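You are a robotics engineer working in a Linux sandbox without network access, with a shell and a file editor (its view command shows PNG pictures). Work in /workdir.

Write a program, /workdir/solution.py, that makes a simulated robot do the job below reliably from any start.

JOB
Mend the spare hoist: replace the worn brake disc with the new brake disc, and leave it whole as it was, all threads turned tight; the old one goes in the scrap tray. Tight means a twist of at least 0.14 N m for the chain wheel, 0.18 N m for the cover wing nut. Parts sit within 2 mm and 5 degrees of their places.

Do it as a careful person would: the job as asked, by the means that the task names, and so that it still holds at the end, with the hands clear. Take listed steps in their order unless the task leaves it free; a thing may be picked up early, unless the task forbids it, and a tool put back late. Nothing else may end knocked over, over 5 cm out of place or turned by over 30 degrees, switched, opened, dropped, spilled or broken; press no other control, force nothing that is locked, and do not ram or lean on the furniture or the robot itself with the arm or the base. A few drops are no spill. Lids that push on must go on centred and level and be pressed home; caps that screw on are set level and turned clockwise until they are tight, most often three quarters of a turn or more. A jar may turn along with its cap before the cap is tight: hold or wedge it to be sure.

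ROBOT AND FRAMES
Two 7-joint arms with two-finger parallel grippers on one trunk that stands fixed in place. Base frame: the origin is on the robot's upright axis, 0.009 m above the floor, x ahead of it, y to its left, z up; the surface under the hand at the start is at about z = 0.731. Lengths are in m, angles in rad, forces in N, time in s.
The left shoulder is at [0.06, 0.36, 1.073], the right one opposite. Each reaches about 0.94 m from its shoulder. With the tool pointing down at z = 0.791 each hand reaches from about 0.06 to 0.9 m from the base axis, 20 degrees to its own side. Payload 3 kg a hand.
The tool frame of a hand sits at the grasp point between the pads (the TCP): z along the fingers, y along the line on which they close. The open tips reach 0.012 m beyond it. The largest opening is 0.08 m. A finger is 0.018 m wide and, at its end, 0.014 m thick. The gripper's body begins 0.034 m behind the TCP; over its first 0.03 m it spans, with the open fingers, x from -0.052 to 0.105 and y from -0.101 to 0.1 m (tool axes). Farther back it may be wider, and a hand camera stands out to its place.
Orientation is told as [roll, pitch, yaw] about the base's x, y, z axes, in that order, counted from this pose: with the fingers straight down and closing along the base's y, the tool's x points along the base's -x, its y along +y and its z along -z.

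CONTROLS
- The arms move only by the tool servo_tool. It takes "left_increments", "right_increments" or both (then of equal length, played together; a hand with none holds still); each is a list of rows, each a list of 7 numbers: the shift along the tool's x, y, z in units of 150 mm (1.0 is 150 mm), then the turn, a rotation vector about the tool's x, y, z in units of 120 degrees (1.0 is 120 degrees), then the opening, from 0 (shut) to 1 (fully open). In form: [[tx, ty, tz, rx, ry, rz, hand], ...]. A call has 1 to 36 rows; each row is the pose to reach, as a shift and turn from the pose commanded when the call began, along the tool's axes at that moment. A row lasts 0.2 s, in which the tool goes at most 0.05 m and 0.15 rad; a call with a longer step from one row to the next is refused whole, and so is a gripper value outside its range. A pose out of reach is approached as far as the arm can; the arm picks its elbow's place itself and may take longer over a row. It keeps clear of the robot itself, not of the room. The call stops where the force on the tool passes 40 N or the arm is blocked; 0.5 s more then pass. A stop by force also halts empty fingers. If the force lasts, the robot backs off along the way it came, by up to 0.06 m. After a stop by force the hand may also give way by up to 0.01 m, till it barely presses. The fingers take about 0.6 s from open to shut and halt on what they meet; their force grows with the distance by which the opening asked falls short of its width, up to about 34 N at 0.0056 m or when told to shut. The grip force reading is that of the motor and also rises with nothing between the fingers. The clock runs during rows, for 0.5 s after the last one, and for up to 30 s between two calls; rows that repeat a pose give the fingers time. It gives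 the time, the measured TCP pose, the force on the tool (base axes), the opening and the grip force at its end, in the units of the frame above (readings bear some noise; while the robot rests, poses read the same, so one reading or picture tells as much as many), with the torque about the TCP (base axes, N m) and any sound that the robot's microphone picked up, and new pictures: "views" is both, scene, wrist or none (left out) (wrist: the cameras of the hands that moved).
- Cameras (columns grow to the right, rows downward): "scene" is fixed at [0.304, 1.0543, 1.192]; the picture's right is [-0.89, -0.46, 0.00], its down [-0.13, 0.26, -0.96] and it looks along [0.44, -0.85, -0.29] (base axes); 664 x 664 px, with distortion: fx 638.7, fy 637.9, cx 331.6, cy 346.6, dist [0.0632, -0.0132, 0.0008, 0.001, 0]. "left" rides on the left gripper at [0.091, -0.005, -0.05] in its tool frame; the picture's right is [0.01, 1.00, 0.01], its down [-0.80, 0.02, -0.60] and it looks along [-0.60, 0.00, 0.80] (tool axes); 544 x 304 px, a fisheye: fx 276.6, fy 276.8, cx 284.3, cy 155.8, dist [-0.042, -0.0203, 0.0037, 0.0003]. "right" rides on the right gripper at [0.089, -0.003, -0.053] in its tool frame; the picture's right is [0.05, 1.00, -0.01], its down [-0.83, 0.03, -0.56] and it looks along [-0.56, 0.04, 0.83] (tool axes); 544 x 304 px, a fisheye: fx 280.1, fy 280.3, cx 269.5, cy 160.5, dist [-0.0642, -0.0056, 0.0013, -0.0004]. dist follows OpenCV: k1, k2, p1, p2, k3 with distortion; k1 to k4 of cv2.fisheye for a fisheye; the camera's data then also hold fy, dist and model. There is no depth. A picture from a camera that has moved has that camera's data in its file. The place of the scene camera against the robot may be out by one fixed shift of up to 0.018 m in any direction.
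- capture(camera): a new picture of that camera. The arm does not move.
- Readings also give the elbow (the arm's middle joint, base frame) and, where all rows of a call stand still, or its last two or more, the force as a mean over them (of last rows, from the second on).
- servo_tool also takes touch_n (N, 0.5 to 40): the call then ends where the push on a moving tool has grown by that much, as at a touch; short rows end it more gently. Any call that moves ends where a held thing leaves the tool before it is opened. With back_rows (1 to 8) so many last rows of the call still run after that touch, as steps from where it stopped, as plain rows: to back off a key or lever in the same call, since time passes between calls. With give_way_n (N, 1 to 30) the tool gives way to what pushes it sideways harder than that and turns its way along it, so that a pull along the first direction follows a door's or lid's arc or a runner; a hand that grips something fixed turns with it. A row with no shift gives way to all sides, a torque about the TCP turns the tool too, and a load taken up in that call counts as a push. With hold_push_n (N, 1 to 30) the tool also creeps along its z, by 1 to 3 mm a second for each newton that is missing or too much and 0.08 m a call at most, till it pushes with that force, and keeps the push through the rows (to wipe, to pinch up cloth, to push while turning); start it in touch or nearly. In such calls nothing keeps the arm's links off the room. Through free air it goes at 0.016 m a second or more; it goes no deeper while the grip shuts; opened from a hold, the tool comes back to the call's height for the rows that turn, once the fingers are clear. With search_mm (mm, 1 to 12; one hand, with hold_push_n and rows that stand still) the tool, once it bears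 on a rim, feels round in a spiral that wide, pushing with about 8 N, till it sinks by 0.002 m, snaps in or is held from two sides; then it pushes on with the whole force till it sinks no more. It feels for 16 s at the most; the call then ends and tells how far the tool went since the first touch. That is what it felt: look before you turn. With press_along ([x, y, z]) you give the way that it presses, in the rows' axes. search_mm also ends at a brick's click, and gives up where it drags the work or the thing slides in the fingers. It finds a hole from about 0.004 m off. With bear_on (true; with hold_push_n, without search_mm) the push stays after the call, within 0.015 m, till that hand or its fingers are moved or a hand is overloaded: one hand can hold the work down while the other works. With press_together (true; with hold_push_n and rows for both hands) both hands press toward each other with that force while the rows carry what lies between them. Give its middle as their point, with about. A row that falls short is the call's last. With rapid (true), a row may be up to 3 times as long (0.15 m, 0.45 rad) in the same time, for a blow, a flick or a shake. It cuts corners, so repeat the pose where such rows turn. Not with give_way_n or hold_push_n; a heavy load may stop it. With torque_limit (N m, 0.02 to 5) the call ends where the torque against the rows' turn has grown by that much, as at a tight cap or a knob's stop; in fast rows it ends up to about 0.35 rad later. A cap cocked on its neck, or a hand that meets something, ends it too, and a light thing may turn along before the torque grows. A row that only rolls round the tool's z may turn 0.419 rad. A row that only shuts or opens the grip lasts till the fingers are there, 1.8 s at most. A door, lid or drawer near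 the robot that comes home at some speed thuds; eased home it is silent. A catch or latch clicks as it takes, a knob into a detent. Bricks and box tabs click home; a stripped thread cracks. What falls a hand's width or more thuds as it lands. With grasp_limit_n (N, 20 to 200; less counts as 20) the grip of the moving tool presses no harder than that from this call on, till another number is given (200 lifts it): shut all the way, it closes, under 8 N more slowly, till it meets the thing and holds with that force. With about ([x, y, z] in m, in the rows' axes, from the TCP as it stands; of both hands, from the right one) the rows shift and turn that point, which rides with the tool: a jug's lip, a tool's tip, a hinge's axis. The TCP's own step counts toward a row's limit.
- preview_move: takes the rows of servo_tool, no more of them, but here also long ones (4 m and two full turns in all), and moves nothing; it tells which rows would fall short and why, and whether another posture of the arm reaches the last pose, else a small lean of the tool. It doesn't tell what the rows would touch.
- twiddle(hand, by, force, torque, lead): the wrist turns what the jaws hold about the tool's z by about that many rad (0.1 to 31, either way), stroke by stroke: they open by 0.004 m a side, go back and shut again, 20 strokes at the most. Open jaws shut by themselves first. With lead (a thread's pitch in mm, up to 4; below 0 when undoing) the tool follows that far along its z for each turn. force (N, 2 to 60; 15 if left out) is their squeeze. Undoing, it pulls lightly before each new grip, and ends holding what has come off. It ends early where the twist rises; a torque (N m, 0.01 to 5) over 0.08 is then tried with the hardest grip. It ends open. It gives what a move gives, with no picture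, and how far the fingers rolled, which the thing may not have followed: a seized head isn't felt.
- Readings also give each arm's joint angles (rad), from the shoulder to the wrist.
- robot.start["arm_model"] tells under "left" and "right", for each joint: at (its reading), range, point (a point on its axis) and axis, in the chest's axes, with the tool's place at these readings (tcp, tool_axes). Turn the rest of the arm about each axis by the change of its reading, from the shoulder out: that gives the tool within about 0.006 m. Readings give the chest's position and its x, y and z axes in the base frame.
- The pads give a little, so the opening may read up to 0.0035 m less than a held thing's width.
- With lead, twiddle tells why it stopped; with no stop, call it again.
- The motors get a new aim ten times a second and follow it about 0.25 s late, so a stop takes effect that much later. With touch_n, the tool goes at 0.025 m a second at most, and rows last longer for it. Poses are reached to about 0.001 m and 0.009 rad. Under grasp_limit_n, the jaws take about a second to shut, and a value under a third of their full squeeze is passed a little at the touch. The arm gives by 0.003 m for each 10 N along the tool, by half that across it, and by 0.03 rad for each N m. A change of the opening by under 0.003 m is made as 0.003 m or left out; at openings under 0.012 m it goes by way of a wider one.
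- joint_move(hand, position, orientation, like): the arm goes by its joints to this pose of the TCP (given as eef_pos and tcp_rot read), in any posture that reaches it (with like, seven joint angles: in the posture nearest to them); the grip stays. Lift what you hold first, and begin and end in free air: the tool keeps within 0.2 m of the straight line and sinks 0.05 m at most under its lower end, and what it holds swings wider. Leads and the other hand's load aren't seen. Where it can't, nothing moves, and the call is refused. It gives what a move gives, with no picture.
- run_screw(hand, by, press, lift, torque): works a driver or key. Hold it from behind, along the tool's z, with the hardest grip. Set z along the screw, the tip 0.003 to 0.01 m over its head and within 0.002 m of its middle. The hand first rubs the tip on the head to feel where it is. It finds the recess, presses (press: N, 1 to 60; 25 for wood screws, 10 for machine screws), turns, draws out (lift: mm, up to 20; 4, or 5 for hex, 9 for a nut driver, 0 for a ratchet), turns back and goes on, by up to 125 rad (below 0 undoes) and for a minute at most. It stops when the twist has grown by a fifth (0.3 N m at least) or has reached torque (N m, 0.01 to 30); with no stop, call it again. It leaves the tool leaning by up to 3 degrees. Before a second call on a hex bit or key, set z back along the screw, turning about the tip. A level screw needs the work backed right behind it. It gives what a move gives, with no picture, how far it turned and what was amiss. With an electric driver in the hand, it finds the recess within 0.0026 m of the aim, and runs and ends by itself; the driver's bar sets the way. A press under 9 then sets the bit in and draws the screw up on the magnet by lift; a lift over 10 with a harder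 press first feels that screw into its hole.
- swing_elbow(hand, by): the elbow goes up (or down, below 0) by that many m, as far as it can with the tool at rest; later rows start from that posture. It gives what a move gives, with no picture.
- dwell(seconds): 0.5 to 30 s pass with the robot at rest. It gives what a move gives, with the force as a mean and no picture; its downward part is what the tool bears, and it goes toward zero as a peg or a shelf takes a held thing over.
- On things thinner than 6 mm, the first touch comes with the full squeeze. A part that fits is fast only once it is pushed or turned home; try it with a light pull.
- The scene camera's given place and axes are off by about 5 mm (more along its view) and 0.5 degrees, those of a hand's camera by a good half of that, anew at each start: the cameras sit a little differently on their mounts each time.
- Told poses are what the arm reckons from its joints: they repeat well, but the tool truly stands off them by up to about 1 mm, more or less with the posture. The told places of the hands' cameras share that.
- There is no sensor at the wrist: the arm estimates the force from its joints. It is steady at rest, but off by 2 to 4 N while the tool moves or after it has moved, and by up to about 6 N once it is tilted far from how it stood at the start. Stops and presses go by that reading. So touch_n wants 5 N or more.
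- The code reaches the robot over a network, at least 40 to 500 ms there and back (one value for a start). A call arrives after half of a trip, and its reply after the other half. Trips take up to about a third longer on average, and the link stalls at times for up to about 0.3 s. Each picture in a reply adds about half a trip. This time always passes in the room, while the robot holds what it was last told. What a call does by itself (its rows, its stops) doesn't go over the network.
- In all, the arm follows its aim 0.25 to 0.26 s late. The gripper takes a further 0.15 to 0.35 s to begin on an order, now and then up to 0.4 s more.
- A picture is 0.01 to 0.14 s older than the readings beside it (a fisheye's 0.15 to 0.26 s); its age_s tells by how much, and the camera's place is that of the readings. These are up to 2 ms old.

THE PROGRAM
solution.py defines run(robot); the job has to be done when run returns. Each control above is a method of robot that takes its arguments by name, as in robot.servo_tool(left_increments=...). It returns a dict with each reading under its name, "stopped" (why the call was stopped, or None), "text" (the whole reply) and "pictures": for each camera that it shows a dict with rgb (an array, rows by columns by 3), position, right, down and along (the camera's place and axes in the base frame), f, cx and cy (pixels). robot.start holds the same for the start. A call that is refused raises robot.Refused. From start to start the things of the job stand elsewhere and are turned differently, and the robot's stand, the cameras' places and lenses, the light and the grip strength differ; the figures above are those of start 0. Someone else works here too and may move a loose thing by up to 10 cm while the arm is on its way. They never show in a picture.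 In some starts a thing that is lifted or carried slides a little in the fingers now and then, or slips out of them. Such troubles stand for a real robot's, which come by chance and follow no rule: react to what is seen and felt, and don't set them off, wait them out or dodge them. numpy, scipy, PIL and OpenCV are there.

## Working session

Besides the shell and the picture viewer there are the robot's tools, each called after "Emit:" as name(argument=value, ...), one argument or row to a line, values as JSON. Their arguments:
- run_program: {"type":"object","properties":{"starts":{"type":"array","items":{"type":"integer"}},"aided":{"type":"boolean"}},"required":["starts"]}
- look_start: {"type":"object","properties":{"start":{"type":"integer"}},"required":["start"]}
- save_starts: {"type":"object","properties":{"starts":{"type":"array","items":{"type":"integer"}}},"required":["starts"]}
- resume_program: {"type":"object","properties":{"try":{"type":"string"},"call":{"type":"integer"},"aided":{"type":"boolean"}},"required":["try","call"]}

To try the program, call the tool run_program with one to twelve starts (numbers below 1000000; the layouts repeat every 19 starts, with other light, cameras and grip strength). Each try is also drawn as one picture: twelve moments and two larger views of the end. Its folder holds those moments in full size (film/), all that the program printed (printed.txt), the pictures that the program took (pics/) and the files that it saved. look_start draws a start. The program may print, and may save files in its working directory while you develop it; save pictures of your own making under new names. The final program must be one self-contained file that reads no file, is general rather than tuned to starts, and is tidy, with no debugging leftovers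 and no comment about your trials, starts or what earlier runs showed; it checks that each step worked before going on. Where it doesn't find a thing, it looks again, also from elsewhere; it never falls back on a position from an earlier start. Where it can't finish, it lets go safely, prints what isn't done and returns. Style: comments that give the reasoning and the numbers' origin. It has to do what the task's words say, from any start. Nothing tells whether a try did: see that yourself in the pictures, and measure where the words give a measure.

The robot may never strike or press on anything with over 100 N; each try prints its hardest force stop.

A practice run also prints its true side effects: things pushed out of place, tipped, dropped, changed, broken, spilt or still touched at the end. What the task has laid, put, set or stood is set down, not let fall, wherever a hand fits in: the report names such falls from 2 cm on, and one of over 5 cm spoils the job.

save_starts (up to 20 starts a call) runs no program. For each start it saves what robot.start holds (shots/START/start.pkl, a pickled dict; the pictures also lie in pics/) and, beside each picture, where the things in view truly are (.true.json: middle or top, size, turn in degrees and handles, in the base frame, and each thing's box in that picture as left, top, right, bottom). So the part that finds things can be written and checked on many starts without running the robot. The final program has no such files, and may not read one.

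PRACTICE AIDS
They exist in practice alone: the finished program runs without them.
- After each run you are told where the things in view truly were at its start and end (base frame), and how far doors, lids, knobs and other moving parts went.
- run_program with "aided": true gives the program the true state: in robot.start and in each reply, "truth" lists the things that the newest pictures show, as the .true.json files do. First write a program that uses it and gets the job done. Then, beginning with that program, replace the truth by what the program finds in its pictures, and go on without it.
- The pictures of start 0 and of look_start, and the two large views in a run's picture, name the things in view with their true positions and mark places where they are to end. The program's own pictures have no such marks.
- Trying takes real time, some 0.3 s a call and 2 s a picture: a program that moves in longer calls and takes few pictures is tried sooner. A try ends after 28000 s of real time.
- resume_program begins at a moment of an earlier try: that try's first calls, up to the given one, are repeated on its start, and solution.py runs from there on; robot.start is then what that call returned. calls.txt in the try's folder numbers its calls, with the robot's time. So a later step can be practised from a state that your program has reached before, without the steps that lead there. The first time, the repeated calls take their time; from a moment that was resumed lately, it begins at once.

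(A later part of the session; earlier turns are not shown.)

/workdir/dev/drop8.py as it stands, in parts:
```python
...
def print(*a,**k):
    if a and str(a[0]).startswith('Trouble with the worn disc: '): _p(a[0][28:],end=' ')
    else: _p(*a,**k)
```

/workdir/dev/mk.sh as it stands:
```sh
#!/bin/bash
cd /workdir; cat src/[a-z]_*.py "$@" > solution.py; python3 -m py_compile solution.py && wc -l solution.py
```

Emit:
run_program(
  starts=[184,185,186,187,188,189,190,191,192,193,194,195],
)

```text
start 184: the program ran to its end; ended at 1541 s after 682 calls; force stops 0; side effects: none; picture: runs/055_start184/film.png
truly, at the start (base frame, m): bronze backing ring middle [0.672, 0.095, 0.827], turned -88.0 degrees; ratchet middle [0.672, 0.095, 0.834], turned -88.0 degrees; new brake disc middle [0.582, 0.256, 0.757], turned 76.0 degrees; hoist cover middle [0.672, 0.095, 0.876], turned -88.0 degrees; chain wheel middle [0.672, 0.095, 0.862], turned -88.0 degrees; cover wing nut middle [0.67, 0.158, 0.882], turned 28.0 degrees; cover wing nut middle [0.674, 0.032, 0.88], turned -88.0 degrees; hoist scrap top [0.68, -0.164, 0.742], turned -64.0 degrees; disc rest middle [0.586, 0.253, 0.746], turned -130.0 degrees; scrap tray middle [0.68, -0.164, 0.752], turned -64.0 degrees; hoist leaflet middle [0.85, 0.451, 0.869], turned -68.0 degrees
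truly, at the end (base frame, m): bronze backing ring middle [0.672, 0.095, 0.827], turned -88.0 degrees; ratchet middle [0.672, 0.095, 0.834], turned -88.0 degrees; hoist cover middle [0.672, 0.094, 0.876], turned -88.0 degrees; chain wheel middle [0.672, 0.095, 0.862], turned 48.0 degrees; cover wing nut middle [0.67, 0.158, 0.88], turned -105.0 degrees; cover wing nut middle [0.674, 0.032, 0.88], turned -126.0 degrees; worn brake disc middle [0.68, -0.163, 0.745], turned -102.0 degrees; hoist scrap top [0.68, -0.164, 0.742], turned -64.0 degrees
Trouble with the wing nut: it slipped out of the left hand.
The hoist is mended.

start 185: the program ran to its end; ended at 1516 s after 669 calls; force stops 0; side effects: none; picture: runs/055_start185/film.png
truly, at the start (base frame, m): bronze backing ring middle [0.728, 0.088, 0.839], turned -97.0 degrees; ratchet middle [0.728, 0.088, 0.847], turned -97.0 degrees; new brake disc middle [0.798, 0.233, 0.767], turned -127.0 degrees; hoist cover middle [0.728, 0.088, 0.891], turned -97.0 degrees; chain wheel middle [0.728, 0.088, 0.875], turned -97.0 degrees; cover wing nut middle [0.735, 0.154, 0.895], turned -133.0 degrees; cover wing nut middle [0.72, 0.023, 0.897], turned -38.0 degrees; worn brake disc middle [0.728, 0.088, 0.854], turned -97.0 degrees; hoist scrap top [0.757, -0.297, 0.751], turned -143.0 degrees
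truly, at the end (base frame, m): bronze backing ring middle [0.728, 0.088, 0.839], turned -96.0 degrees; ratchet middle [0.728, 0.088, 0.847], turned -96.0 degrees; new brake disc middle [0.728, 0.088, 0.854], turned -61.0 degrees; hoist cover middle [0.728, 0.088, 0.891], turned -97.0 degrees; chain wheel middle [0.728, 0.088, 0.875], turned -67.0 degrees; cover wing nut middle [0.735, 0.154, 0.894], turned -80.0 degrees; cover wing nut middle [0.72, 0.023, 0.894], turned -90.0 degrees; worn brake disc middle [0.758, -0.297, 0.754], turned -115.0 degrees; hoist scrap top [0.757, -0.297, 0.751], turned -143.0 degrees
The hoist is mended.

start 186: the program ran to its end; ended at 1455 s after 667 calls; force stops 0; side effects: none; picture: runs/055_start186/film.png
truly, at the start (base frame, m): bronze backing ring middle [0.693, -0.058, 0.83], turned -92.0 degrees; ratchet middle [0.693, -0.058, 0.837], turned -92.0 degrees; new brake disc middle [0.575, 0.196, 0.758], turned 45.0 degrees; hoist cover middle [0.693, -0.058, 0.881], turned -92.0 degrees; chain wheel middle [0.693, -0.058, 0.866], turned -92.0 degrees; cover wing nut middle [0.695, 0.007, 0.887], turned 92.0 degrees; cover wing nut middle [0.691, -0.124, 0.885], turned -92.0 degrees; worn brake disc middle [0.693, -0.058, 0.845], turned -92.0 degrees; hoist scrap top [0.822, -0.346, 0.741], turned -85.0 degrees; disc rest middle [0.575, 0.196, 0.746], turned -135.0 degrees
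truly, at the end (base frame, m): bronze backing ring middle [0.693, -0.058, 0.83], turned -92.0 degrees; ratchet middle [0.693, -0.058, 0.837], turned -92.0 degrees; new brake disc middle [0.693, -0.059, 0.845], turned 33.0 degrees; hoist cover middle [0.693, -0.058, 0.881], turned -92.0 degrees; chain wheel middle [0.693, -0.058, 0.866], turned -51.0 degrees; cover wing nut middle [0.695, 0.007, 0.885], turned -134.0 degrees; cover wing nut middle [0.691, -0.124, 0.885], turned 11.0 degrees; worn brake disc middle [0.813, -0.346, 0.744], turned -118.0 degrees; hoist scrap top [0.822, -0.346, 0.741], turned -85.0 degrees
The hoist is mended.

start 187: the program ran to its end; ended at 1380 s after 626 calls; force stops 0; side effects: none; picture: runs/055_start187/film.png
truly, at the start (base frame, m): bronze backing ring middle [0.657, 0.061, 0.821], turned -86.0 degrees; ratchet middle [0.657, 0.061, 0.828], turned -86.0 degrees; new brake disc middle [0.501, 0.25, 0.755], turned 105.0 degrees; hoist cover middle [0.657, 0.061, 0.869], turned -86.0 degrees; chain wheel middle [0.657, 0.061, 0.855], turned -86.0 degrees; cover wing nut middle [0.653, 0.122, 0.874], turned 49.0 degrees; cover wing nut middle [0.66, 0.0, 0.872], turned -86.0 degrees; hoist scrap top [0.753, -0.321, 0.739], turned -85.0 degrees; scrap tray middle [0.753, -0.321, 0.748], turned -85.0 degrees; disc rest middle [0.501, 0.254, 0.744], turned -83.0 degrees
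truly, at the end (base frame, m): bronze backing ring middle [0.657, 0.061, 0.821], turned -86.0 degrees; ratchet middle [0.657, 0.061, 0.828], turned -86.0 degrees; hoist cover middle [0.656, 0.061, 0.869], turned -87.0 degrees; chain wheel middle [0.657, 0.061, 0.855], turned 15.0 degrees; cover wing nut middle [0.653, 0.122, 0.872], turned -108.0 degrees; cover wing nut middle [0.66, 0.0, 0.872], turned 14.0 degrees; worn brake disc middle [0.746, -0.32, 0.742], turned -117.0 degrees; hoist scrap top [0.753, -0.321, 0.739], turned -85.0 degrees; disc rest middle [0.501, 0.254, 0.744], turned -83.0 degrees
The hoist is mended.

start 188: the program ran to its end; ended at 1995 s after 753 calls; force stops 0; side effects: none; picture: runs/055_start188/film.png
truly, at the start (base frame, m): bronze backing ring middle [0.724, -0.003, 0.83], turned -97.0 degrees; ratchet middle [0.724, -0.003, 0.837], turned -97.0 degrees; new brake disc middle [0.725, 0.228, 0.759], turned -88.0 degrees; hoist cover middle [0.724, -0.003, 0.879], turned -97.0 degrees; chain wheel middle [0.724, -0.003, 0.864], turned -97.0 degrees; cover wing nut middle [0.732, 0.06, 0.885], turned 165.0 degrees; cover wing nut middle [0.716, -0.067, 0.883], turned -97.0 degrees; hoist scrap top [0.806, -0.294, 0.744], turned -98.0 degrees; disc rest middle [0.73, 0.229, 0.748], turned -69.0 degrees; scrap tray middle [0.806, -0.294, 0.754], turned -98.0 degrees
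truly, at the end (base frame, m): bronze backing ring middle [0.724, -0.003, 0.83], turned -97.0 degrees; ratchet middle [0.724, -0.003, 0.837], turned -94.0 degrees; hoist cover middle [0.725, -0.003, 0.879], turned -97.0 degrees; chain wheel middle [0.724, -0.003, 0.864], turned 71.0 degrees; cover wing nut middle [0.732, 0.06, 0.883], turned -94.0 degrees; cover wing nut middle [0.716, -0.067, 0.883], turned -152.0 degrees; worn brake disc middle [0.807, -0.292, 0.747], turned -115.0 degrees; hoist scrap top [0.806, -0.294, 0.744], turned -98.0 degrees
Trouble with the chain wheel: it slipped out of the right hand.
Trouble with the wing nut: it slipped out of the right hand.
The hoist is mended.

start 189: the program ran to its end; ended at 1515 s after 706 calls; force stops 0; side effects: none; picture: runs/055_start189/film.png
truly, at the start (base frame, m): bronze backing ring middle [0.663, 0.099, 0.836], turned -85.0 degrees; ratchet middle [0.663, 0.099, 0.843], turned -85.0 degrees; new brake disc middle [0.63, 0.339, 0.767], turned -105.0 degrees; hoist cover middle [0.663, 0.099, 0.886], turned -85.0 degrees; chain wheel middle [0.663, 0.099, 0.871], turned -85.0 degrees; cover wing nut middle [0.658, 0.162, 0.892], turned -71.0 degrees; cover wing nut middle [0.668, 0.035, 0.89], turned 133.0 degrees; worn brake disc middle [0.663, 0.099, 0.851], turned -85.0 degrees; hoist scrap top [0.798, -0.158, 0.751], turned -91.0 degrees; scrap tray middle [0.798, -0.158, 0.76], turned -91.0 degrees; disc rest middle [0.627, 0.34, 0.756], turned -124.0 degrees; hoist leaflet middle [0.81, 0.473, 0.878], turned -75.0 degrees
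truly, at the end (base frame, m): bronze backing ring middle [0.663, 0.099, 0.836], turned -85.0 degrees; ratchet middle [0.663, 0.099, 0.843], turned -85.0 degrees; new brake disc middle [0.664, 0.098, 0.851], turned -130.0 degrees; hoist cover middle [0.664, 0.099, 0.886], turned -85.0 degrees; chain wheel middle [0.663, 0.099, 0.871], turned -81.0 degrees; cover wing nut middle [0.658, 0.162, 0.889], turned -86.0 degrees; cover wing nut middle [0.668, 0.035, 0.889], turned -77.0 degrees; worn brake disc middle [0.799, -0.157, 0.753], turned -105.0 degrees; hoist scrap top [0.798, -0.158, 0.751], turned -91.0 degrees; disc rest middle [0.627, 0.34, 0.756], turned -124.0 degrees
The hoist is mended.

start 190: the program ran to its end; ended at 1581 s after 706 calls; force stops 2, the hardest at 126 N; side effects: none; picture: runs/055_start190/film.png
truly, at the start (base frame, m): bronze backing ring middle [0.732, 0.133, 0.819], turned -85.0 degrees; ratchet middle [0.732, 0.133, 0.826], turned -85.0 degrees; new brake disc middle [0.721, 0.386, 0.75], turned 64.0 degrees; hoist cover middle [0.732, 0.133, 0.868], turned -85.0 degrees; chain wheel middle [0.732, 0.133, 0.853], turned -85.0 degrees; cover wing nut middle [0.726, 0.195, 0.873], turned 176.0 degrees; cover wing nut middle [0.738, 0.071, 0.872], turned -91.0 degrees; worn brake disc middle [0.732, 0.133, 0.833], turned -85.0 degrees; hoist scrap top [0.646, -0.1, 0.735], turned -69.0 degrees; scrap tray middle [0.646, -0.1, 0.745], turned -69.0 degrees; disc rest middle [0.724, 0.385, 0.739], turned -105.0 degrees
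truly, at the end (base frame, m): bronze backing ring middle [0.731, 0.133, 0.819], turned -84.0 degrees; ratchet middle [0.732, 0.133, 0.826], turned -84.0 degrees; new brake disc middle [0.732, 0.133, 0.833], turned 50.0 degrees; hoist cover middle [0.732, 0.133, 0.868], turned -84.0 degrees; chain wheel middle [0.732, 0.133, 0.853], turned 69.0 degrees; cover wing nut middle [0.726, 0.195, 0.871], turned 40.0 degrees; cover wing nut middle [0.738, 0.071, 0.871], turned 47.0 degrees; worn brake disc middle [0.649, -0.099, 0.738], turned -96.0 degrees; hoist scrap top [0.646, -0.1, 0.735], turned -69.0 degrees
Trouble with the shaft cap: it slipped out of the left hand.
The hoist is mended.

start 191: the program ran to its end; ended at 1550 s after 709 calls; force stops 0; side effects: none; picture: runs/055_start191/film.png
truly, at the start (base frame, m): bronze backing ring middle [0.733, 0.042, 0.828], turned -93.0 degrees; ratchet middle [0.733, 0.042, 0.835], turned -93.0 degrees; new brake disc middle [0.585, 0.236, 0.762], turned -125.0 degrees; hoist cover middle [0.733, 0.042, 0.876], turned -93.0 degrees; chain wheel middle [0.733, 0.042, 0.861], turned -93.0 degrees; cover wing nut middle [0.736, 0.103, 0.881], turned 163.0 degrees; cover wing nut middle [0.729, -0.02, 0.879], turned -93.0 degrees; worn brake disc middle [0.733, 0.042, 0.842], turned -93.0 degrees; hoist scrap top [0.671, -0.317, 0.745], turned -48.0 degrees; scrap tray middle [0.671, -0.317, 0.755], turned -48.0 degrees; disc rest middle [0.585, 0.236, 0.75], turned -123.0 degrees
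truly, at the end (base frame, m): bronze backing ring middle [0.733, 0.042, 0.828], turned -93.0 degrees; ratchet middle [0.733, 0.042, 0.835], turned -93.0 degrees; new brake disc middle [0.733, 0.042, 0.842], turned -145.0 degrees; hoist cover middle [0.733, 0.042, 0.876], turned -94.0 degrees; chain wheel middle [0.733, 0.042, 0.861], turned 69.0 degrees; cover wing nut middle [0.736, 0.103, 0.879], turned -70.0 degrees; cover wing nut middle [0.729, -0.02, 0.879], turned -135.0 degrees; worn brake disc middle [0.672, -0.316, 0.748], turned -109.0 degrees; hoist scrap top [0.671, -0.317, 0.745], turned -48.0 degrees
Trouble with the wing nut: it slipped out of the right hand.
The hoist is mended.

start 192: the program ran to its end; ended at 2173 s after 758 calls; force stops 0; side effects: none; picture: runs/055_start192/film.png
truly, at the start (base frame, m): bronze backing ring middle [0.704, 0.059, 0.82], turned -89.0 degrees; ratchet middle [0.704, 0.059, 0.827], turned -89.0 degrees; new brake disc middle [0.734, 0.224, 0.752], turned -74.0 degrees; hoist cover middle [0.704, 0.059, 0.869], turned -89.0 degrees; chain wheel middle [0.704, 0.059, 0.854], turned -89.0 degrees; cover wing nut middle [0.703, 0.121, 0.873], turned -95.0 degrees; cover wing nut middle [0.705, -0.003, 0.873], turned -41.0 degrees; worn brake disc middle [0.704, 0.059, 0.834], turned -89.0 degrees; hoist scrap top [0.594, -0.226, 0.737], turned -107.0 degrees; scrap tray middle [0.594, -0.226, 0.748], turned -107.0 degrees; disc rest middle [0.731, 0.224, 0.741], turned -72.0 degrees
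truly, at the end (base frame, m): bronze backing ring middle [0.704, 0.059, 0.82], turned -89.0 degrees; ratchet middle [0.704, 0.059, 0.827], turned -89.0 degrees; new brake disc middle [0.704, 0.059, 0.834], turned -35.0 degrees; hoist cover middle [0.704, 0.059, 0.869], turned -90.0 degrees; chain wheel middle [0.704, 0.059, 0.854], turned -66.0 degrees; cover wing nut middle [0.703, 0.121, 0.872], turned -15.0 degrees; cover wing nut middle [0.705, -0.003, 0.872], turned -80.0 degrees; worn brake disc middle [0.595, -0.225, 0.74], turned -105.0 degrees; hoist scrap top [0.594, -0.226, 0.737], turned -107.0 degrees
Trouble with the wing nut: the fingers did not close on it squarely.
The hoist is mended.

start 193: the program ran to its end; ended at 1421 s after 638 calls; force stops 0; side effects: none; picture: runs/055_start193/film.png
truly, at the start (base frame, m): bronze backing ring middle [0.727, -0.095, 0.829], turned -94.0 degrees; ratchet middle [0.727, -0.095, 0.836], turned -94.0 degrees; new brake disc middle [0.703, 0.089, 0.761], turned 80.0 degrees; hoist cover middle [0.727, -0.095, 0.877], turned -94.0 degrees; chain wheel middle [0.727, -0.095, 0.863], turned -94.0 degrees; cover wing nut middle [0.731, -0.034, 0.883], turned 132.0 degrees; cover wing nut middle [0.722, -0.157, 0.881], turned -94.0 degrees; hoist scrap top [0.85, -0.327, 0.747], turned -98.0 degrees; disc rest middle [0.703, 0.089, 0.751], turned -100.0 degrees
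truly, at the end (base frame, m): bronze backing ring middle [0.727, -0.095, 0.829], turned -94.0 degrees; ratchet middle [0.727, -0.095, 0.836], turned -94.0 degrees; new brake disc middle [0.726, -0.095, 0.843], turned 79.0 degrees; hoist cover middle [0.727, -0.095, 0.877], turned -94.0 degrees; chain wheel middle [0.727, -0.095, 0.863], turned 80.0 degrees; cover wing nut middle [0.731, -0.034, 0.881], turned -131.0 degrees; cover wing nut middle [0.722, -0.157, 0.881], turned -136.0 degrees; worn brake disc middle [0.851, -0.324, 0.749], turned -118.0 degrees; hoist scrap top [0.85, -0.327, 0.747], turned -98.0 degrees
Looking again, as the scrap tray is not to be seen.
The hoist is mended.

start 194: the program ran to its end; ended at 1651 s after 707 calls; force stops 0; side effects: none; picture: runs/055_start194/film.png
truly, at the start (base frame, m): bronze backing ring middle [0.761, 0.042, 0.827], turned -83.0 degrees; ratchet middle [0.761, 0.042, 0.834], turned -83.0 degrees; new brake disc middle [0.618, 0.25, 0.76], turned 134.0 degrees; hoist cover middle [0.761, 0.042, 0.875], turned -83.0 degrees; chain wheel middle [0.761, 0.042, 0.861], turned -83.0 degrees; cover wing nut middle [0.754, 0.104, 0.879], turned -83.0 degrees; cover wing nut middle [0.768, -0.02, 0.88], turned 26.0 degrees; worn brake disc middle [0.761, 0.042, 0.841], turned -83.0 degrees; hoist scrap top [0.698, -0.167, 0.743], turned -127.0 degrees; scrap tray middle [0.698, -0.167, 0.753], turned -127.0 degrees; disc rest middle [0.619, 0.255, 0.748], turned -60.0 degrees
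truly, at the end (base frame, m): bronze backing ring middle [0.761, 0.042, 0.827], turned -83.0 degrees; ratchet middle [0.761, 0.042, 0.834], turned -83.0 degrees; new brake disc middle [0.762, 0.042, 0.841], turned 127.0 degrees; hoist cover middle [0.762, 0.042, 0.875], turned -84.0 degrees; chain wheel middle [0.761, 0.042, 0.861], turned -75.0 degrees; cover wing nut middle [0.754, 0.104, 0.879], turned -18.0 degrees; cover wing nut middle [0.768, -0.02, 0.879], turned -81.0 degrees; worn brake disc middle [0.698, -0.166, 0.746], turned -103.0 degrees; hoist scrap top [0.698, -0.167, 0.743], turned -127.0 degrees
The hoist is mended.

start 195: the program ran to its end; ended at 1810 s after 788 calls; force stops 0; side effects: none; picture: runs/055_start195/film.png
truly, at the start (base frame, m): bronze backing ring middle [0.747, -0.075, 0.829], turned -96.0 degrees; ratchet middle [0.747, -0.075, 0.836], turned -96.0 degrees; new brake disc middle [0.848, 0.182, 0.76], turned 49.0 degrees; hoist cover middle [0.747, -0.075, 0.877], turned -96.0 degrees; chain wheel middle [0.747, -0.075, 0.862], turned -96.0 degrees; cover wing nut middle [0.753, -0.013, 0.88], turned -96.0 degrees; cover wing nut middle [0.74, -0.136, 0.88], turned -96.0 degrees; hoist scrap top [0.795, -0.31, 0.746], turned -94.0 degrees; disc rest middle [0.849, 0.18, 0.75], turned -106.0 degrees
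truly, at the end (base frame, m): bronze backing ring middle [0.747, -0.075, 0.829], turned -96.0 degrees; ratchet middle [0.747, -0.075, 0.836], turned -96.0 degrees; new brake disc middle [0.747, -0.075, 0.843], turned 26.0 degrees; hoist cover middle [0.746, -0.075, 0.877], turned -96.0 degrees; chain wheel middle [0.747, -0.075, 0.862], turned 24.0 degrees; cover wing nut middle [0.753, -0.013, 0.88], turned -63.0 degrees; cover wing nut middle [0.74, -0.136, 0.88], turned -77.0 degrees; worn brake disc middle [0.796, -0.31, 0.749], turned -116.0 degrees; hoist scrap top [0.795, -0.31, 0.746], turned -94.0 degrees
Trouble with the cover: it slipped out of the right hand.
Trouble with the wing nut: the fingers did not close on it squarely.
The hoist is mended.
```

```bash
cd /workdir && cp solution.py old/final_055.py && cp -r src src_055 && ls runs/055_start190 runs/055_start190/film && awk 'NF>4' runs/055_start190/calls.txt | head -40; grep -n -E "capture|joint_move" runs/055_start190/calls.txt | cut -d: -f2 | tr '\n' ';'; cat runs/055_start190/printed.txt; ls runs/055_start190/pics | grep png | tr '\n' ' '
```

```text
runs/055_start190:
calls.txt
film
film.png
pics
printed.txt
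solution.py

runs/055_start190/film:
00_0s.png
01_56s.png
02_95s.png
03_167s.png
04_241s.png
05_384s.png
06_529s.png
07_774s.png
08_907s.png
09_1119s.png
10_1308s.png
11_1581s.png
3 3.0 s capture;6 6.5 s capture;11 22.8 s capture;15 29.0 s capture;19 35.2 s capture;23 40.0 s capture;27 46.5 s capture;31 53.2 s capture;35 58.0 s capture;42 73.6 s capture;46 79.8 s capture;50 86.0 s capture;54 91.0 s capture;58 97.5 s capture;62 104.3 s capture;66 109.0 s capture;82 163.6 s capture;86 174.3 s capture;89 182.5 s joint_move;161 337.6 s capture;164 344.9 s joint_move;241 510.0 s capture;244 516.3 s joint_move;259 553.2 s capture;262 560.9 s joint_move;277 598.7 s capture;280 605.5 s joint_move;318 687.6 s capture;322 697.5 s joint_move;336 730.1 s capture;347 756.9 s capture;351 768.6 s joint_move;355 781.3 s capture;378 843.2 s joint_move;382 853.6 s capture;439 972.5 s joint_move;443 983.9 s capture;454 1005.6 s joint_move;458 1017.1 s capture;462 1028.2 s capture;490 1090.8 s joint_move;494 1101.9 s capture;515 1148.8 s joint_move;520 1161.4 s capture;618 1374.5 s joint_move;622 1385.2 s capture;Trouble with the shaft cap: it slipped out of the left hand.
The hoist is mended.
000_left.png 000_right.png 000_scene.png 003_right.png 007_left.png 014_right.png 019_right.png 024_right.png 028_right.png 033_right.png 038_right.png 043_right.png 052_left.png 057_left.png 062_left.png 067_left.png 072_left.png 077_left.png 082_left.png 103_left.png 108_left.png 194_left.png 282_left.png 301_left.png 321_left.png 364_left.png 383_right.png 395_right.png 404_left.png 432_left.png 496_left.png 512_left.png 516_left.png 549_left.png 576_left.png 682_left.png 
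```

View /workdir/runs/055_start190/film.png

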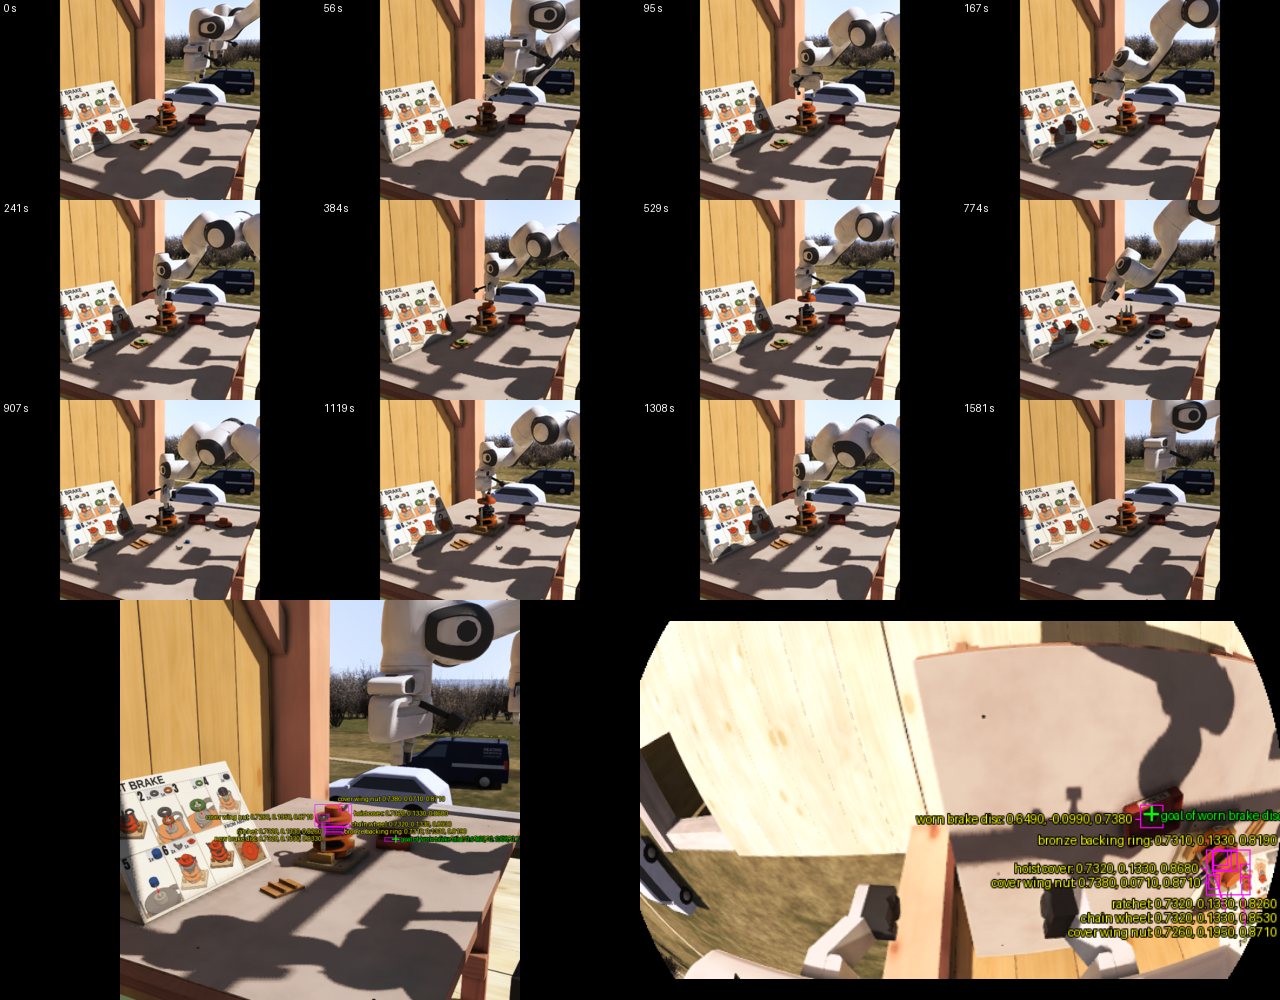

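```bash
cd /workdir && dev/mk.sh dev/log2.py && awk '{printf "%s:%.1f%s ", $1, $2-p, ($4=="servo_tool"?"":substr($4,1,1)); p=$2}' runs/055_start190/calls.txt | cut -d' ' -f240-520 | fold -w 4000
```

```text
1295 solution.py
240:1.4 241:0.2c 242:3.2 243:1.2 244:1.9j 245:3.5 246:2.2 247:2.2 248:1.5 249:3.5 250:0.8 251:3.1 252:7.0 253:5.6 254:1.4 255:1.2 256:1.9 257:1.4 258:1.5 259:0.1c 260:4.7 261:1.2 262:1.8j 263:3.4 264:2.4 265:2.2 266:1.4 267:3.4 268:0.9 269:2.4 270:8.2 271:5.4 272:1.4 273:1.2 274:1.9 275:2.0 276:1.4 277:0.2c 278:3.8 279:1.2 280:1.8j 281:3.4 282:1.1 283:2.8 284:2.3 285:1.2 286:1.7 287:1.2 288:1.7 289:3.4 290:1.4 291:2.5 292:1.2 293:1.7 294:3.4 295:1.6 296:2.4 297:1.2 298:1.7 299:3.4 300:1.4 301:2.4 302:1.3 303:1.6 304:3.5 305:1.8 306:2.4 307:1.2 308:3.5 309:0.8 310:2.3 311:7.2 312:5.5 313:1.4 314:1.6 315:1.9 316:1.4 317:1.5 318:0.1c 319:4.2 320:2.7 321:1.3 322:1.7j 323:6.2 324:1.1 325:4.4 326:3.5 327:1.4 328:1.4 329:2.7 330:1.6 331:3.7 332:0.9 333:2.8 334:1.3 335:1.4 336:0.2c 337:1.7 338:8.0 339:4.8 340:2.1 341:2.0 342:1.2 343:1.9 344:2.2 345:1.3 346:1.4 347:0.2c 348:6.0 349:2.7 350:1.3 351:1.7j 352:5.0 353:6.1 354:1.5 355:0.1c 356:2.3 357:5.9 358:1.2 359:1.4 360:2.7 361:1.7 362:4.1 363:0.8 364:2.9 365:2.5 366:1.2 367:7.9 368:5.3 369:1.5 370:1.2 371:1.7 372:1.3 373:3.3 374:1.5 375:2.5 376:5.9 377:1.2 378:1.9j 379:2.8 380:5.9 381:1.5 382:0.2c 383:2.4 384:2.3 385:1.7 386:4.1 387:0.8 388:2.3 389:1.6 390:1.2 391:7.9 392:2.5 393:1.3 394:5.4 395:1.1 396:1.3 397:1.6 398:3.5 399:1.5 400:2.5 401:1.2 402:3.5 403:1.6 404:2.5 405:1.2 406:3.5 407:1.5 408:8.6 409:3.2 410:1.6 411:1.2d 412:1.1d 413:1.2d 414:1.1d 415:1.2 416:1.2d 417:1.1d 418:1.1d 419:1.2d 420:1.6 421:2.1 422:1.7 423:1.1d 424:1.2d 425:1.1d 426:1.1d 427:1.3 428:1.1d 429:1.2d 430:1.1d 431:1.2d 432:3.4 433:3.2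 434:3.4 435:1.5 436:2.0 437:2.9 438:1.2 439:1.7j 440:3.1 441:6.7 442:1.5 443:0.1c 444:2.4 445:2.3 446:1.4 447:2.1 448:1.3 449:1.8 450:1.4 451:2.9 452:3.0 453:1.3 454:1.8j 455:3.1 456:6.8 457:1.5 458:0.1c 459:2.8 460:6.7 461:1.5 462:0.1c 463:3.1 464:8.0 465:2.2 466:1.4 467:4.1 468:0.8 469:2.4 470:2.6 471:1.2 472:5.6 473:1.5 474:1.2 475:1.9 476:1.2 477:3.4 478:1.5 479:1.3 480:1.2 481:1.3 482:1.2 483:1.3 484:1.2 485:3.5 486:1.5 487:1.9 488:3.0 489:1.2 490:1.9j 491:3.9 492:5.6 493:1.5 494:0.1c 495:2.8 496:2.3 497:1.3 498:0.9 499:4.0 500:0.9 501:3.0 502:1.4 503:1.3 504:7.8 505:2.2 506:1.5 507:1.2 508:1.7 509:1.8 510:3.7 511:1.4 512:1.8 513:2.9 514:1.3 515:1.7j 516:3.2 517:1.1 518:6.7 519:1.5 520:0.1c
```

Emit:
run_program(
  starts=[190],
  aided=true,
)

```text
start 190: the program ran to its end; ended at 1625 s after 739 calls; force stops 0; side effects: none; picture: runs/056_start190/film.png
truly, at the start (base frame, m): bronze backing ring middle [0.732, 0.133, 0.819], turned -85.0 degrees; ratchet middle [0.732, 0.133, 0.826], turned -85.0 degrees; new brake disc middle [0.721, 0.386, 0.75], turned 64.0 degrees; hoist cover middle [0.732, 0.133, 0.868], turned -85.0 degrees; chain wheel middle [0.732, 0.133, 0.853], turned -85.0 degrees; cover wing nut middle [0.726, 0.195, 0.873], turned 176.0 degrees; cover wing nut middle [0.738, 0.071, 0.872], turned -91.0 degrees; worn brake disc middle [0.732, 0.133, 0.833], turned -85.0 degrees; hoist scrap top [0.646, -0.1, 0.735], turned -69.0 degrees; scrap tray middle [0.646, -0.1, 0.745], turned -69.0 degrees; disc rest middle [0.724, 0.385, 0.739], turned -105.0 degrees
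truly, at the end (base frame, m): bronze backing ring middle [0.732, 0.133, 0.819], turned -85.0 degrees; ratchet middle [0.732, 0.133, 0.826], turned -85.0 degrees; new brake disc middle [0.732, 0.133, 0.833], turned 43.0 degrees; hoist cover middle [0.731, 0.133, 0.868], turned -85.0 degrees; chain wheel middle [0.732, 0.133, 0.853], turned 70.0 degrees; cover wing nut middle [0.726, 0.195, 0.871], turned 28.0 degrees; cover wing nut middle [0.738, 0.071, 0.871], turned 10.0 degrees; worn brake disc middle [0.648, -0.099, 0.738], turned -96.0 degrees; hoist scrap top [0.646, -0.1, 0.735], turned -69.0 degrees
Trouble with the cover: it slipped out of the left hand.
The hoist is mended.
```

```bash
cd /workdir && cat > solution.py <<'EOF'
def run(robot):
    print(robot.start["text"][:900])
EOF
python3 - <<'EOF'
import re
L=[l for l in open('/workdir/runs/056_start190/log.txt') if not l.startswith('##')]
for l in L:
    t=float(l.split()[0])
    if 'lay_on' in l and t>1050: print(l[:150].strip())
EOF
awk '{printf "%s:%.1f%s ", $1, $2-p, ($4=="servo_tool"?"":substr($4,1,1)); p=$2}' runs/056_start190/calls.txt | cut -d' ' -f400-530 | fold -w 4000
```

```text
1104 L lay_on/take_up/limber_up/travel p=[0.6144, 0.36, 1.0995] r=[-0.002, 0.0, -0.003] F=[0.7, -1.0, 1.5] Tz=0.16 w=0.0/30 j=[0.2, -0.2, 0.0, 1.1, -0
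1107 L lay_on/take_up/limber_up/unwind p=[0.4503, 0.3599, 1.1502] r=[0.002, -0.004, -0.004] F=[-0.8, -2.0, 1.0] Tz=0.05 w=0.0/31 j=[0.0, -0.0, -0.0, 1
1121 L lay_on/take_up/travel/creep p=[0.4807, -0.1184, 0.8037] r=[0.007, 0.0, 0.108] F=[-1.3, -1.2, 2.5] Tz=0.20 w=0.0727/0 j=[0.5, 0.3, -0.4, 0.7, 1.
1123 L lay_on/take_up/creep p=[0.4805, -0.1183, 0.7734] r=[0.007, 0.0, 0.108] F=[1.3, -0.3, 1.6] Tz=0.13 w=0.0727/0 j=[0.5, 0.3, -0.4, 0.6, 1.2]
1125 L lay_on/take_up/shut p=[0.4803, -0.1188, 0.7737] r=[0.0, 0.0, 0.106] F=[0.5, -0.2, 2.6] Tz=0.15 w=0.0569/0 j=[0.5, 0.3, -0.4, 0.6, 1.2]
1126 L lay_on/take_up/shut p=[0.481, -0.1183, 0.7738] r=[0.0, 0.0, 0.106] F=[0.9, -0.7, 2.6] Tz=0.14 w=0.0479/17 j=[0.5, 0.3, -0.4, 0.6, 1.2]
1130 L lay_on/take_up p=[0.4805, -0.1174, 0.9483] r=[0.0, 0.0, 0.106] F=[-0.2, 0.7, 0.0] Tz=-0.04 w=0.0479/17 j=[0.4, 0.5, -0.2, 0.9, 1.1]   [('cover'
1131 L lay_on/take_up/shut p=[0.4806, -0.1175, 0.9482] r=[0.0, 0.0, 0.106] F=[-0.2, 0.7, 0.0] Tz=-0.06 w=0.0479/18 j=[0.4, 0.5, -0.2, 0.9, 1.1]
1134 L lay_on/slip_on/travel p=[0.7311, 0.1325, 0.9466] r=[-0.004, 0.004, 0.092] F=[0.0, -0.3, -0.5] Tz=0.09 w=0.0479/18 j=[0.1, 0.3, -0.2, 1.0, 0.5]
1135 L lay_on/slip_on/travel p=[0.7316, 0.1316, 0.9485] r=[0.0, -0.005, 0.093] F=[1.5, -1.5, 0.0] Tz=0.10 w=0.0479/18 j=[0.1, 0.3, -0.2, 1.0, 0.5]   [
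1136 L lay_on/slip_on/travel/creep p=[0.7312, 0.1317, 0.9403] r=[0.0, -0.005, 0.093] F=[1.2, -0.2, 1.5] Tz=-0.08 w=0.0479/18 j=[0.1, 0.3, -0.2, 1.0, 0
1138 L lay_on/slip_on p=[0.7312, 0.1317, 0.9403] r=[0.0, -0.005, 0.093] F=[1.0, -0.2, 1.3] Tz=-0.08 w=0.0479/18 j=[0.1, 0.3, -0.2, 1.0, 0.6]
1145 L lay_on/slip_on/touch p=[0.731, 0.132, 0.8966] r=[-0.003, 0.003, 0.092] F=[0.0, -1.1, -1.5] Tz=0.01 w=0.0479/17 j=[0.1, 0.3, -0.2, 1.0, 0.6]   [
1148 L lay_on/slip_on/touch p=[0.731, 0.132, 0.8892] r=[-0.003, 0.003, 0.092] F=[-0.5, 0.7, 1.0] Tz=0.24 w=0.0482/18 j=[0.1, 0.3, -0.2, 0.9, 0.6] TOUC
1149 L lay_on/slip_on/touch p=[0.7311, 0.1322, 0.8891] r=[-0.002, 0.003, 0.092] F=[0.1, 0.5, 1.7] Tz=0.15 w=0.0482/18 j=[0.1, 0.3, -0.2, 0.9, 0.6] TOU
1150 L lay_on/let_go/open_to p=[0.7311, 0.1322, 0.8891] r=[-0.002, 0.002, 0.092] F=[0.3, 0.3, 1.9] Tz=0.16 w=0.0619/0 j=[0.1, 0.3, -0.2, 0.9, 0.6]
1152 L lay_on p=[0.7309, 0.1318, 0.9139] r=[-0.002, 0.003, 0.092] F=[-0.2, -0.3, 1.9] Tz=-0.02 w=0.0619/0 j=[0.1, 0.3, -0.2, 1.0, 0.5]
1157 L lay_on/check_seat/feel_top/touch p=[0.731, 0.1326, 0.901] r=[0.003, 0.005, 0.092] F=[0.9, -0.3, 0.8] Tz=-0.03 w=0.0/8 j=[0.1, 0.3, -0.2, 1.0, 0
1158 L lay_on/check_seat/feel_top/touch p=[0.7311, 0.1326, 0.901] r=[0.003, 0.005, 0.092] F=[0.6, -0.1, 1.0] Tz=-0.04 w=0.0/9 j=[0.1, 0.3, -0.2, 1.0,
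1160 L lay_on/check_seat p=[0.7306, 0.1321, 0.9481] r=[0.003, 0.005, 0.092] F=[0.8, -1.7, 1.7] Tz=0.02 w=0.0/9 j=[0.1, 0.3, -0.2, 1.0, 0.5]
400:1.9j 401:2.8 402:5.9 403:1.5 404:0.2c 405:2.4 406:2.3 407:1.6 408:4.1 409:0.8 410:2.3 411:1.6 412:1.2 413:7.9 414:1.4 415:1.3 416:17.2 417:3.7 418:5.4 419:1.1 420:1.2 421:1.7 422:3.4 423:1.4 424:2.5 425:1.7 426:3.4 427:1.6 428:2.4 429:1.3 430:3.7 431:1.5 432:8.2 433:4.7 434:1.6 435:1.1d 436:1.2d 437:1.1d 438:1.2d 439:1.0 440:1.1d 441:1.1d 442:1.2d 443:1.1d 444:1.3 445:1.2 446:1.6 447:1.2d 448:1.1d 449:1.1d 450:1.2d 451:1.2 452:1.1d 453:1.2d 454:1.1d 455:1.2d 456:3.4 457:3.2 458:3.7 459:1.4 460:2.0 461:2.9 462:1.2 463:1.7j 464:3.1 465:1.0 466:6.8 467:1.4 468:0.2c 469:2.4 470:2.2 471:1.8 472:4.0 473:0.9 474:2.5 475:2.5 476:1.2 477:4.4 478:1.5 479:5.6 480:1.3 481:1.7 482:1.2 483:2.9 484:1.6 485:1.3 486:1.2 487:1.3 488:1.3 489:1.2 490:1.2 491:3.6 492:1.5 493:1.9 494:3.0 495:1.3 496:1.7j 497:3.8 498:5.7 499:1.4 500:0.1c 501:2.8 502:2.2 503:1.7 504:0.8 505:4.1 506:0.9 507:3.1 508:1.0 509:1.4 510:1.3 511:7.9 512:2.4 513:1.6 514:1.0 515:1.7 516:1.2 517:3.6 518:1.5 519:1.8 520:2.9 521:1.3 522:1.8j 523:3.5 524:1.0 525:6.8 526:1.5 527:0.1c 528:2.7 529:2.2 530:1.4
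```

Emit:
resume_program(
  try="055_start190",
  call=497,
  aided=true,
)

```text
start 190: the program ran to its end; ended at 1108 s after 0 calls; force stops 2, the hardest at 126 N; side effects: hoist cover is still touched; picture: runs/057_start190/film.png
truly, at the start (base frame, m): bronze backing ring middle [0.732, 0.133, 0.819], turned -85.0 degrees; ratchet middle [0.732, 0.133, 0.826], turned -85.0 degrees; new brake disc middle [0.721, 0.386, 0.75], turned 64.0 degrees; hoist cover middle [0.732, 0.133, 0.868], turned -85.0 degrees; chain wheel middle [0.732, 0.133, 0.853], turned -85.0 degrees; cover wing nut middle [0.726, 0.195, 0.873], turned 176.0 degrees; cover wing nut middle [0.738, 0.071, 0.872], turned -91.0 degrees; worn brake disc middle [0.732, 0.133, 0.833], turned -85.0 degrees; hoist scrap top [0.646, -0.1, 0.735], turned -69.0 degrees; scrap tray middle [0.646, -0.1, 0.745], turned -69.0 degrees; disc rest middle [0.724, 0.385, 0.739], turned -105.0 degrees
truly, at the end (base frame, m): bronze backing ring middle [0.731, 0.133, 0.819], turned -84.0 degrees; ratchet middle [0.732, 0.133, 0.826], turned -84.0 degrees; new brake disc middle [0.732, 0.133, 0.833], turned 50.0 degrees; hoist cover middle [0.481, -0.118, 0.752], turned -84.0 degrees; chain wheel middle [0.732, 0.133, 0.853], turned 69.0 degrees; shaft cap middle [0.732, 0.133, 0.877], turned -75.0 degrees; cover wing nut middle [0.522, 0.022, 0.74], turned 21.0 degrees; cover wing nut middle [0.541, 0.333, 0.74], turned 20.0 degrees; worn brake disc middle [0.649, -0.099, 0.738], turned -96.0 degrees; hoist scrap top [0.646, -0.1, 0.735], turned -69.0 degrees; scrap tray middle [0.646, -0.1, 0.745], turned -69.0 degrees
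clock: 1108.3
left_eef_pos: [0.4799, -0.1181, 0.7735]
left_tcp_rot: [0.004, 0.002, 0.096]
left_force: [-0.5, -1.7, 1.5]
left_ft_torque: [0.23, 0.02, 0.09]
left_grip_width: 0.0533
left_finger_force: 0.0
left_joint angles: [0.532, 0.754, 0.326, 1.833, -0.387, 0.62, 1.192]
left_elbow: [0.2818, 0.1981, 1.2501]
right_eef_pos: [0.3795, -0.4797, 1.1003]
right_tcp_rot: [-0.004, 0.0, 0.002]
right_force: [0.5, -0.1, -0.8]
right_ft_torque: [-0.06, -0.09, 0.07]
right_grip_width: 0.0587
right_finger_force: 0.1
right_joint angles: [-0.236, -0.684, -0.105, 2.623, -0.075, 1.199, -0.293]
right_elbow: [-0.074, -0.337, 1.3699]
left joints allow a turn about the tool's z of: [5.236, -1.745]
chest position: [0.0, -0.0, 1.073]
chest axes: [[1.0, 0.0, 0.0], [0.0, 1.0, 0.0], [0.0, 0.0, 1.0]]
stops so far: 2, the hardest at 126 N
```

```bash
cd /workdir && awk '{printf "%s:%.1f%s ", $1, $2-p, ($4=="servo_tool"?"":substr($4,1,1)); p=$2}' runs/055_start190/calls.txt | cut -d' ' -f66-241 ; echo; python3 - <<'EOF'
L=[l for l in open('/workdir/runs/056_start190/log.txt') if not l.startswith('##')]
C=[l.split() for l in open('/workdir/runs/056_start190/calls.txt')]
d=[(c[0],float(c[1])-float(p[1]),c[3]) for p,c in zip([['0','0']]+C,C)]
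d=[x for x in d if x[2] in('servo_tool','joint_move')]
print(len(d),len(L))
for (n,t,_),l in zip(d,L):
    if 66<int(n)<104 or 150<int(n)<165 or 298<int(n)<360: print('%s:%.1f:%s'%(n,t,l.split()[2].split('/')[-1]),end=' ')
EOF
```

```text
66:0.1c 67:4.4 68:1.7 69:1.2 70:3.9 71:1.6 72:1.5 73:3.2 74:1.4 75:1.5 76:3.3 77:1.5 78:1.4 79:20.3 80:6.1 81:1.5 82:0.1c 83:3.0 84:6.1 85:1.4 86:0.2c 87:5.1 88:1.3 89:1.8j 90:3.3 91:2.6 92:2.2 93:1.4 94:1.2 95:1.2 96:1.7 97:3.6 98:1.4 99:2.4 100:1.3 101:1.6 102:3.7 103:1.3 104:2.5 105:1.2 106:1.5 107:3.6 108:1.3 109:2.4 110:1.3 111:1.6 112:3.7 113:1.3 114:2.5 115:1.2 116:1.4 117:3.7 118:1.4 119:2.4 120:1.3 121:1.6 122:3.6 123:1.4 124:3.2 125:1.3 126:2.3 127:3.7 128:1.3 129:2.5 130:1.3 131:1.6 132:3.7 133:1.2 134:2.5 135:1.2 136:1.7 137:3.6 138:1.4 139:2.4 140:1.3 141:1.6 142:3.7 143:1.4 144:2.5 145:1.2 146:1.5 147:3.6 148:1.5 149:2.4 150:1.3 151:3.4 152:0.8 153:2.7 154:8.2 155:5.4 156:1.3 157:1.3 158:1.8 159:1.9 160:1.5 161:0.1c 162:4.3 163:1.3 164:1.7j 165:3.6 166:2.6 167:2.3 168:1.3 169:1.9 170:1.2 171:1.7 172:3.6 173:1.4 174:2.4 175:1.3 176:1.4 177:3.6 178:1.4 179:2.4 180:1.3 181:1.6 182:3.7 183:1.4 184:2.4 185:1.2 186:1.7 187:3.7 188:1.3 189:2.5 190:1.2 191:1.7 192:3.6 193:1.3 194:2.5 195:1.2 196:1.7 197:3.6 198:1.4 199:2.4 200:1.3 201:1.7 202:3.6 203:1.4 204:2.5 205:1.2 206:1.7 207:3.6 208:1.4 209:2.4 210:1.3 211:1.5 212:3.6 213:1.3 214:2.4 215:1.3 216:1.4 217:3.7 218:1.2 219:2.5 220:1.3 221:1.6 222:3.7 223:1.3 224:2.5 225:1.2 226:1.8 227:3.6 228:1.3 229:2.5 230:1.2 231:3.5 232:0.9 233:3.0 234:8.1 235:5.2 236:1.3 237:1.2 238:1.9 239:1.9 240:1.4 241:0.2c

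651 651
67:1.7:creep 68:1.3:feel_dome 69:3.8:touch 70:1.5:touch 71:1.5:feel_dome 72:3.5:touch 73:1.4:touch 74:1.5:feel_dome 75:3.2:touch 76:1.5:touch 77:1.4:feel_dome 78:22.4:travel 79:6.1:creep 80:1.5:look 82:3.0:travel 83:6.1:creep 84:1.4:look 86:5.1:travel 87:1.2:creep 88:1.8:unwind 89:3.2:travel 90:2.6:creep 91:2.3:creep 92:1.3:shut 93:1.2:turn_to 94:1.3:comes_up 95:1.6:open_to 96:3.7:grip_anew 97:1.4:shut 98:2.4:turn_to 99:1.3:comes_up 100:1.6:open_to 101:3.7:grip_anew 102:1.3:shut 103:2.4:turn_to 151:0.9:shut 152:2.6:travel 153:8.2:creep 154:5.2:touch 155:1.5:touch 156:1.2:open_to 157:1.9:set_down 158:1.9:creep 159:1.4:look 161:4.3:travel 162:1.3:creep 163:1.8:unwind 164:3.8:travel 299:3.8:travel 300:1.2:creep 301:1.7:unwind 302:3.5:travel 303:2.9:creep 304:2.2:creep 305:1.6:shut 306:1.6:turn_to 307:1.3:comes_up 308:1.6:open_to 309:3.5:grip_anew 310:1.5:shut 311:2.5:turn_to 312:1.2:comes_up 313:1.7:open_to 314:3.4:grip_anew 315:1.5:shut 316:2.5:turn_to 317:1.2:comes_up 318:1.7:open_to 319:3.4:grip_anew 320:1.8:shut 321:2.4:turn_to 322:1.3:comes_up 323:1.6:open_to 324:3.5:grip_anew 325:1.5:shut 326:2.4:turn_to 327:1.3:comes_up 328:3.4:take_up 329:0.9:shut 330:2.2:travel 331:7.3:creep 332:5.5:touch 333:1.3:touch 334:1.3:open_to 335:1.8:set_down 336:1.4:creep 337:1.5:look 339:4.2:retire 340:1.1:retire 341:2.6:travel 342:1.3:creep 343:1.7:unwind 344:6.3:travel 345:1.0:travel 346:4.5:creep 347:3.6:touch 348:1.4:touch 349:1.4:open_to 350:2.7:straddle_disc 351:1.7:shut 352:3.7:take_up 353:0.8:shut 354:2.8:travel 355:1.3:creep 356:1.6:look 358:1.8:travel 359:8.0:creep 
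```

Emit:
resume_program(
  try="055_start190",
  call=322,
)

```text
start 190: the program ran to its end; ended at 698 s after 0 calls; force stops 0; side effects: none; picture: runs/058_start190/film.png
truly, at the start (base frame, m): bronze backing ring middle [0.732, 0.133, 0.819], turned -85.0 degrees; ratchet middle [0.732, 0.133, 0.826], turned -85.0 degrees; new brake disc middle [0.721, 0.386, 0.75], turned 64.0 degrees; hoist cover middle [0.732, 0.133, 0.868], turned -85.0 degrees; chain wheel middle [0.732, 0.133, 0.853], turned -85.0 degrees; cover wing nut middle [0.726, 0.195, 0.873], turned 176.0 degrees; cover wing nut middle [0.738, 0.071, 0.872], turned -91.0 degrees; worn brake disc middle [0.732, 0.133, 0.833], turned -85.0 degrees; hoist scrap top [0.646, -0.1, 0.735], turned -69.0 degrees; scrap tray middle [0.646, -0.1, 0.745], turned -69.0 degrees; disc rest middle [0.724, 0.385, 0.739], turned -105.0 degrees
truly, at the end (base frame, m): bronze backing ring middle [0.732, 0.133, 0.819], turned -85.0 degrees; ratchet middle [0.732, 0.133, 0.826], turned -85.0 degrees; new brake disc middle [0.721, 0.386, 0.75], turned 64.0 degrees; hoist cover middle [0.481, -0.118, 0.752], turned -84.0 degrees; chain wheel middle [0.542, 0.133, 0.748], turned 7.0 degrees; shaft cap middle [0.542, 0.243, 0.738], turned -84.0 degrees; cover wing nut middle [0.522, 0.022, 0.74], turned 21.0 degrees; cover wing nut middle [0.541, 0.333, 0.74], turned 20.0 degrees; worn brake disc middle [0.732, 0.133, 0.833], turned -85.0 degrees; hoist scrap top [0.646, -0.1, 0.735], turned -69.0 degrees
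clock: 697.5
left_eef_pos: [0.3804, 0.4805, 1.0993]
left_tcp_rot: [0.002, 0.0, -0.004]
left_force: [0.5, -0.1, 1.6]
left_ft_torque: [-0.02, 0.26, 0.03]
left_grip_width: 0.0796
left_finger_force: 0.0
left_joint angles: [0.234, -0.777, -0.504, 2.609, -0.367, 1.264, -0.028]
left_elbow: [-0.0962, 0.4381, 1.3491]
right_eef_pos: [0.45, -0.3604, 1.1496]
right_tcp_rot: [-0.002, -0.005, -0.003]
right_force: [1.8, 0.0, -1.0]
right_ft_torque: [0.07, 0.1, -0.14]
right_grip_width: 0.0796
right_finger_force: 0.1
right_joint angles: [-0.005, -0.536, 0.003, 2.396, 0.0, 1.278, 0.002]
right_elbow: [-0.031, -0.359, 1.3869]
chest position: [0.0, -0.0001, 1.073]
chest axes: [[1.0, -0.0002, -0.0001], [0.0002, 1.0, 0.0001], [0.0001, -0.0001, 1.0]]
```

```bash
cd /workdir && cat > solution.py <<'EOF'
def run(robot):
    print(robot.start["stopped"], [l for l in robot.start["text"].split("\n") if not l.startswith(("right_","chest","left_elbow","left_joint"))])
EOF
```

```text
(no output)
```

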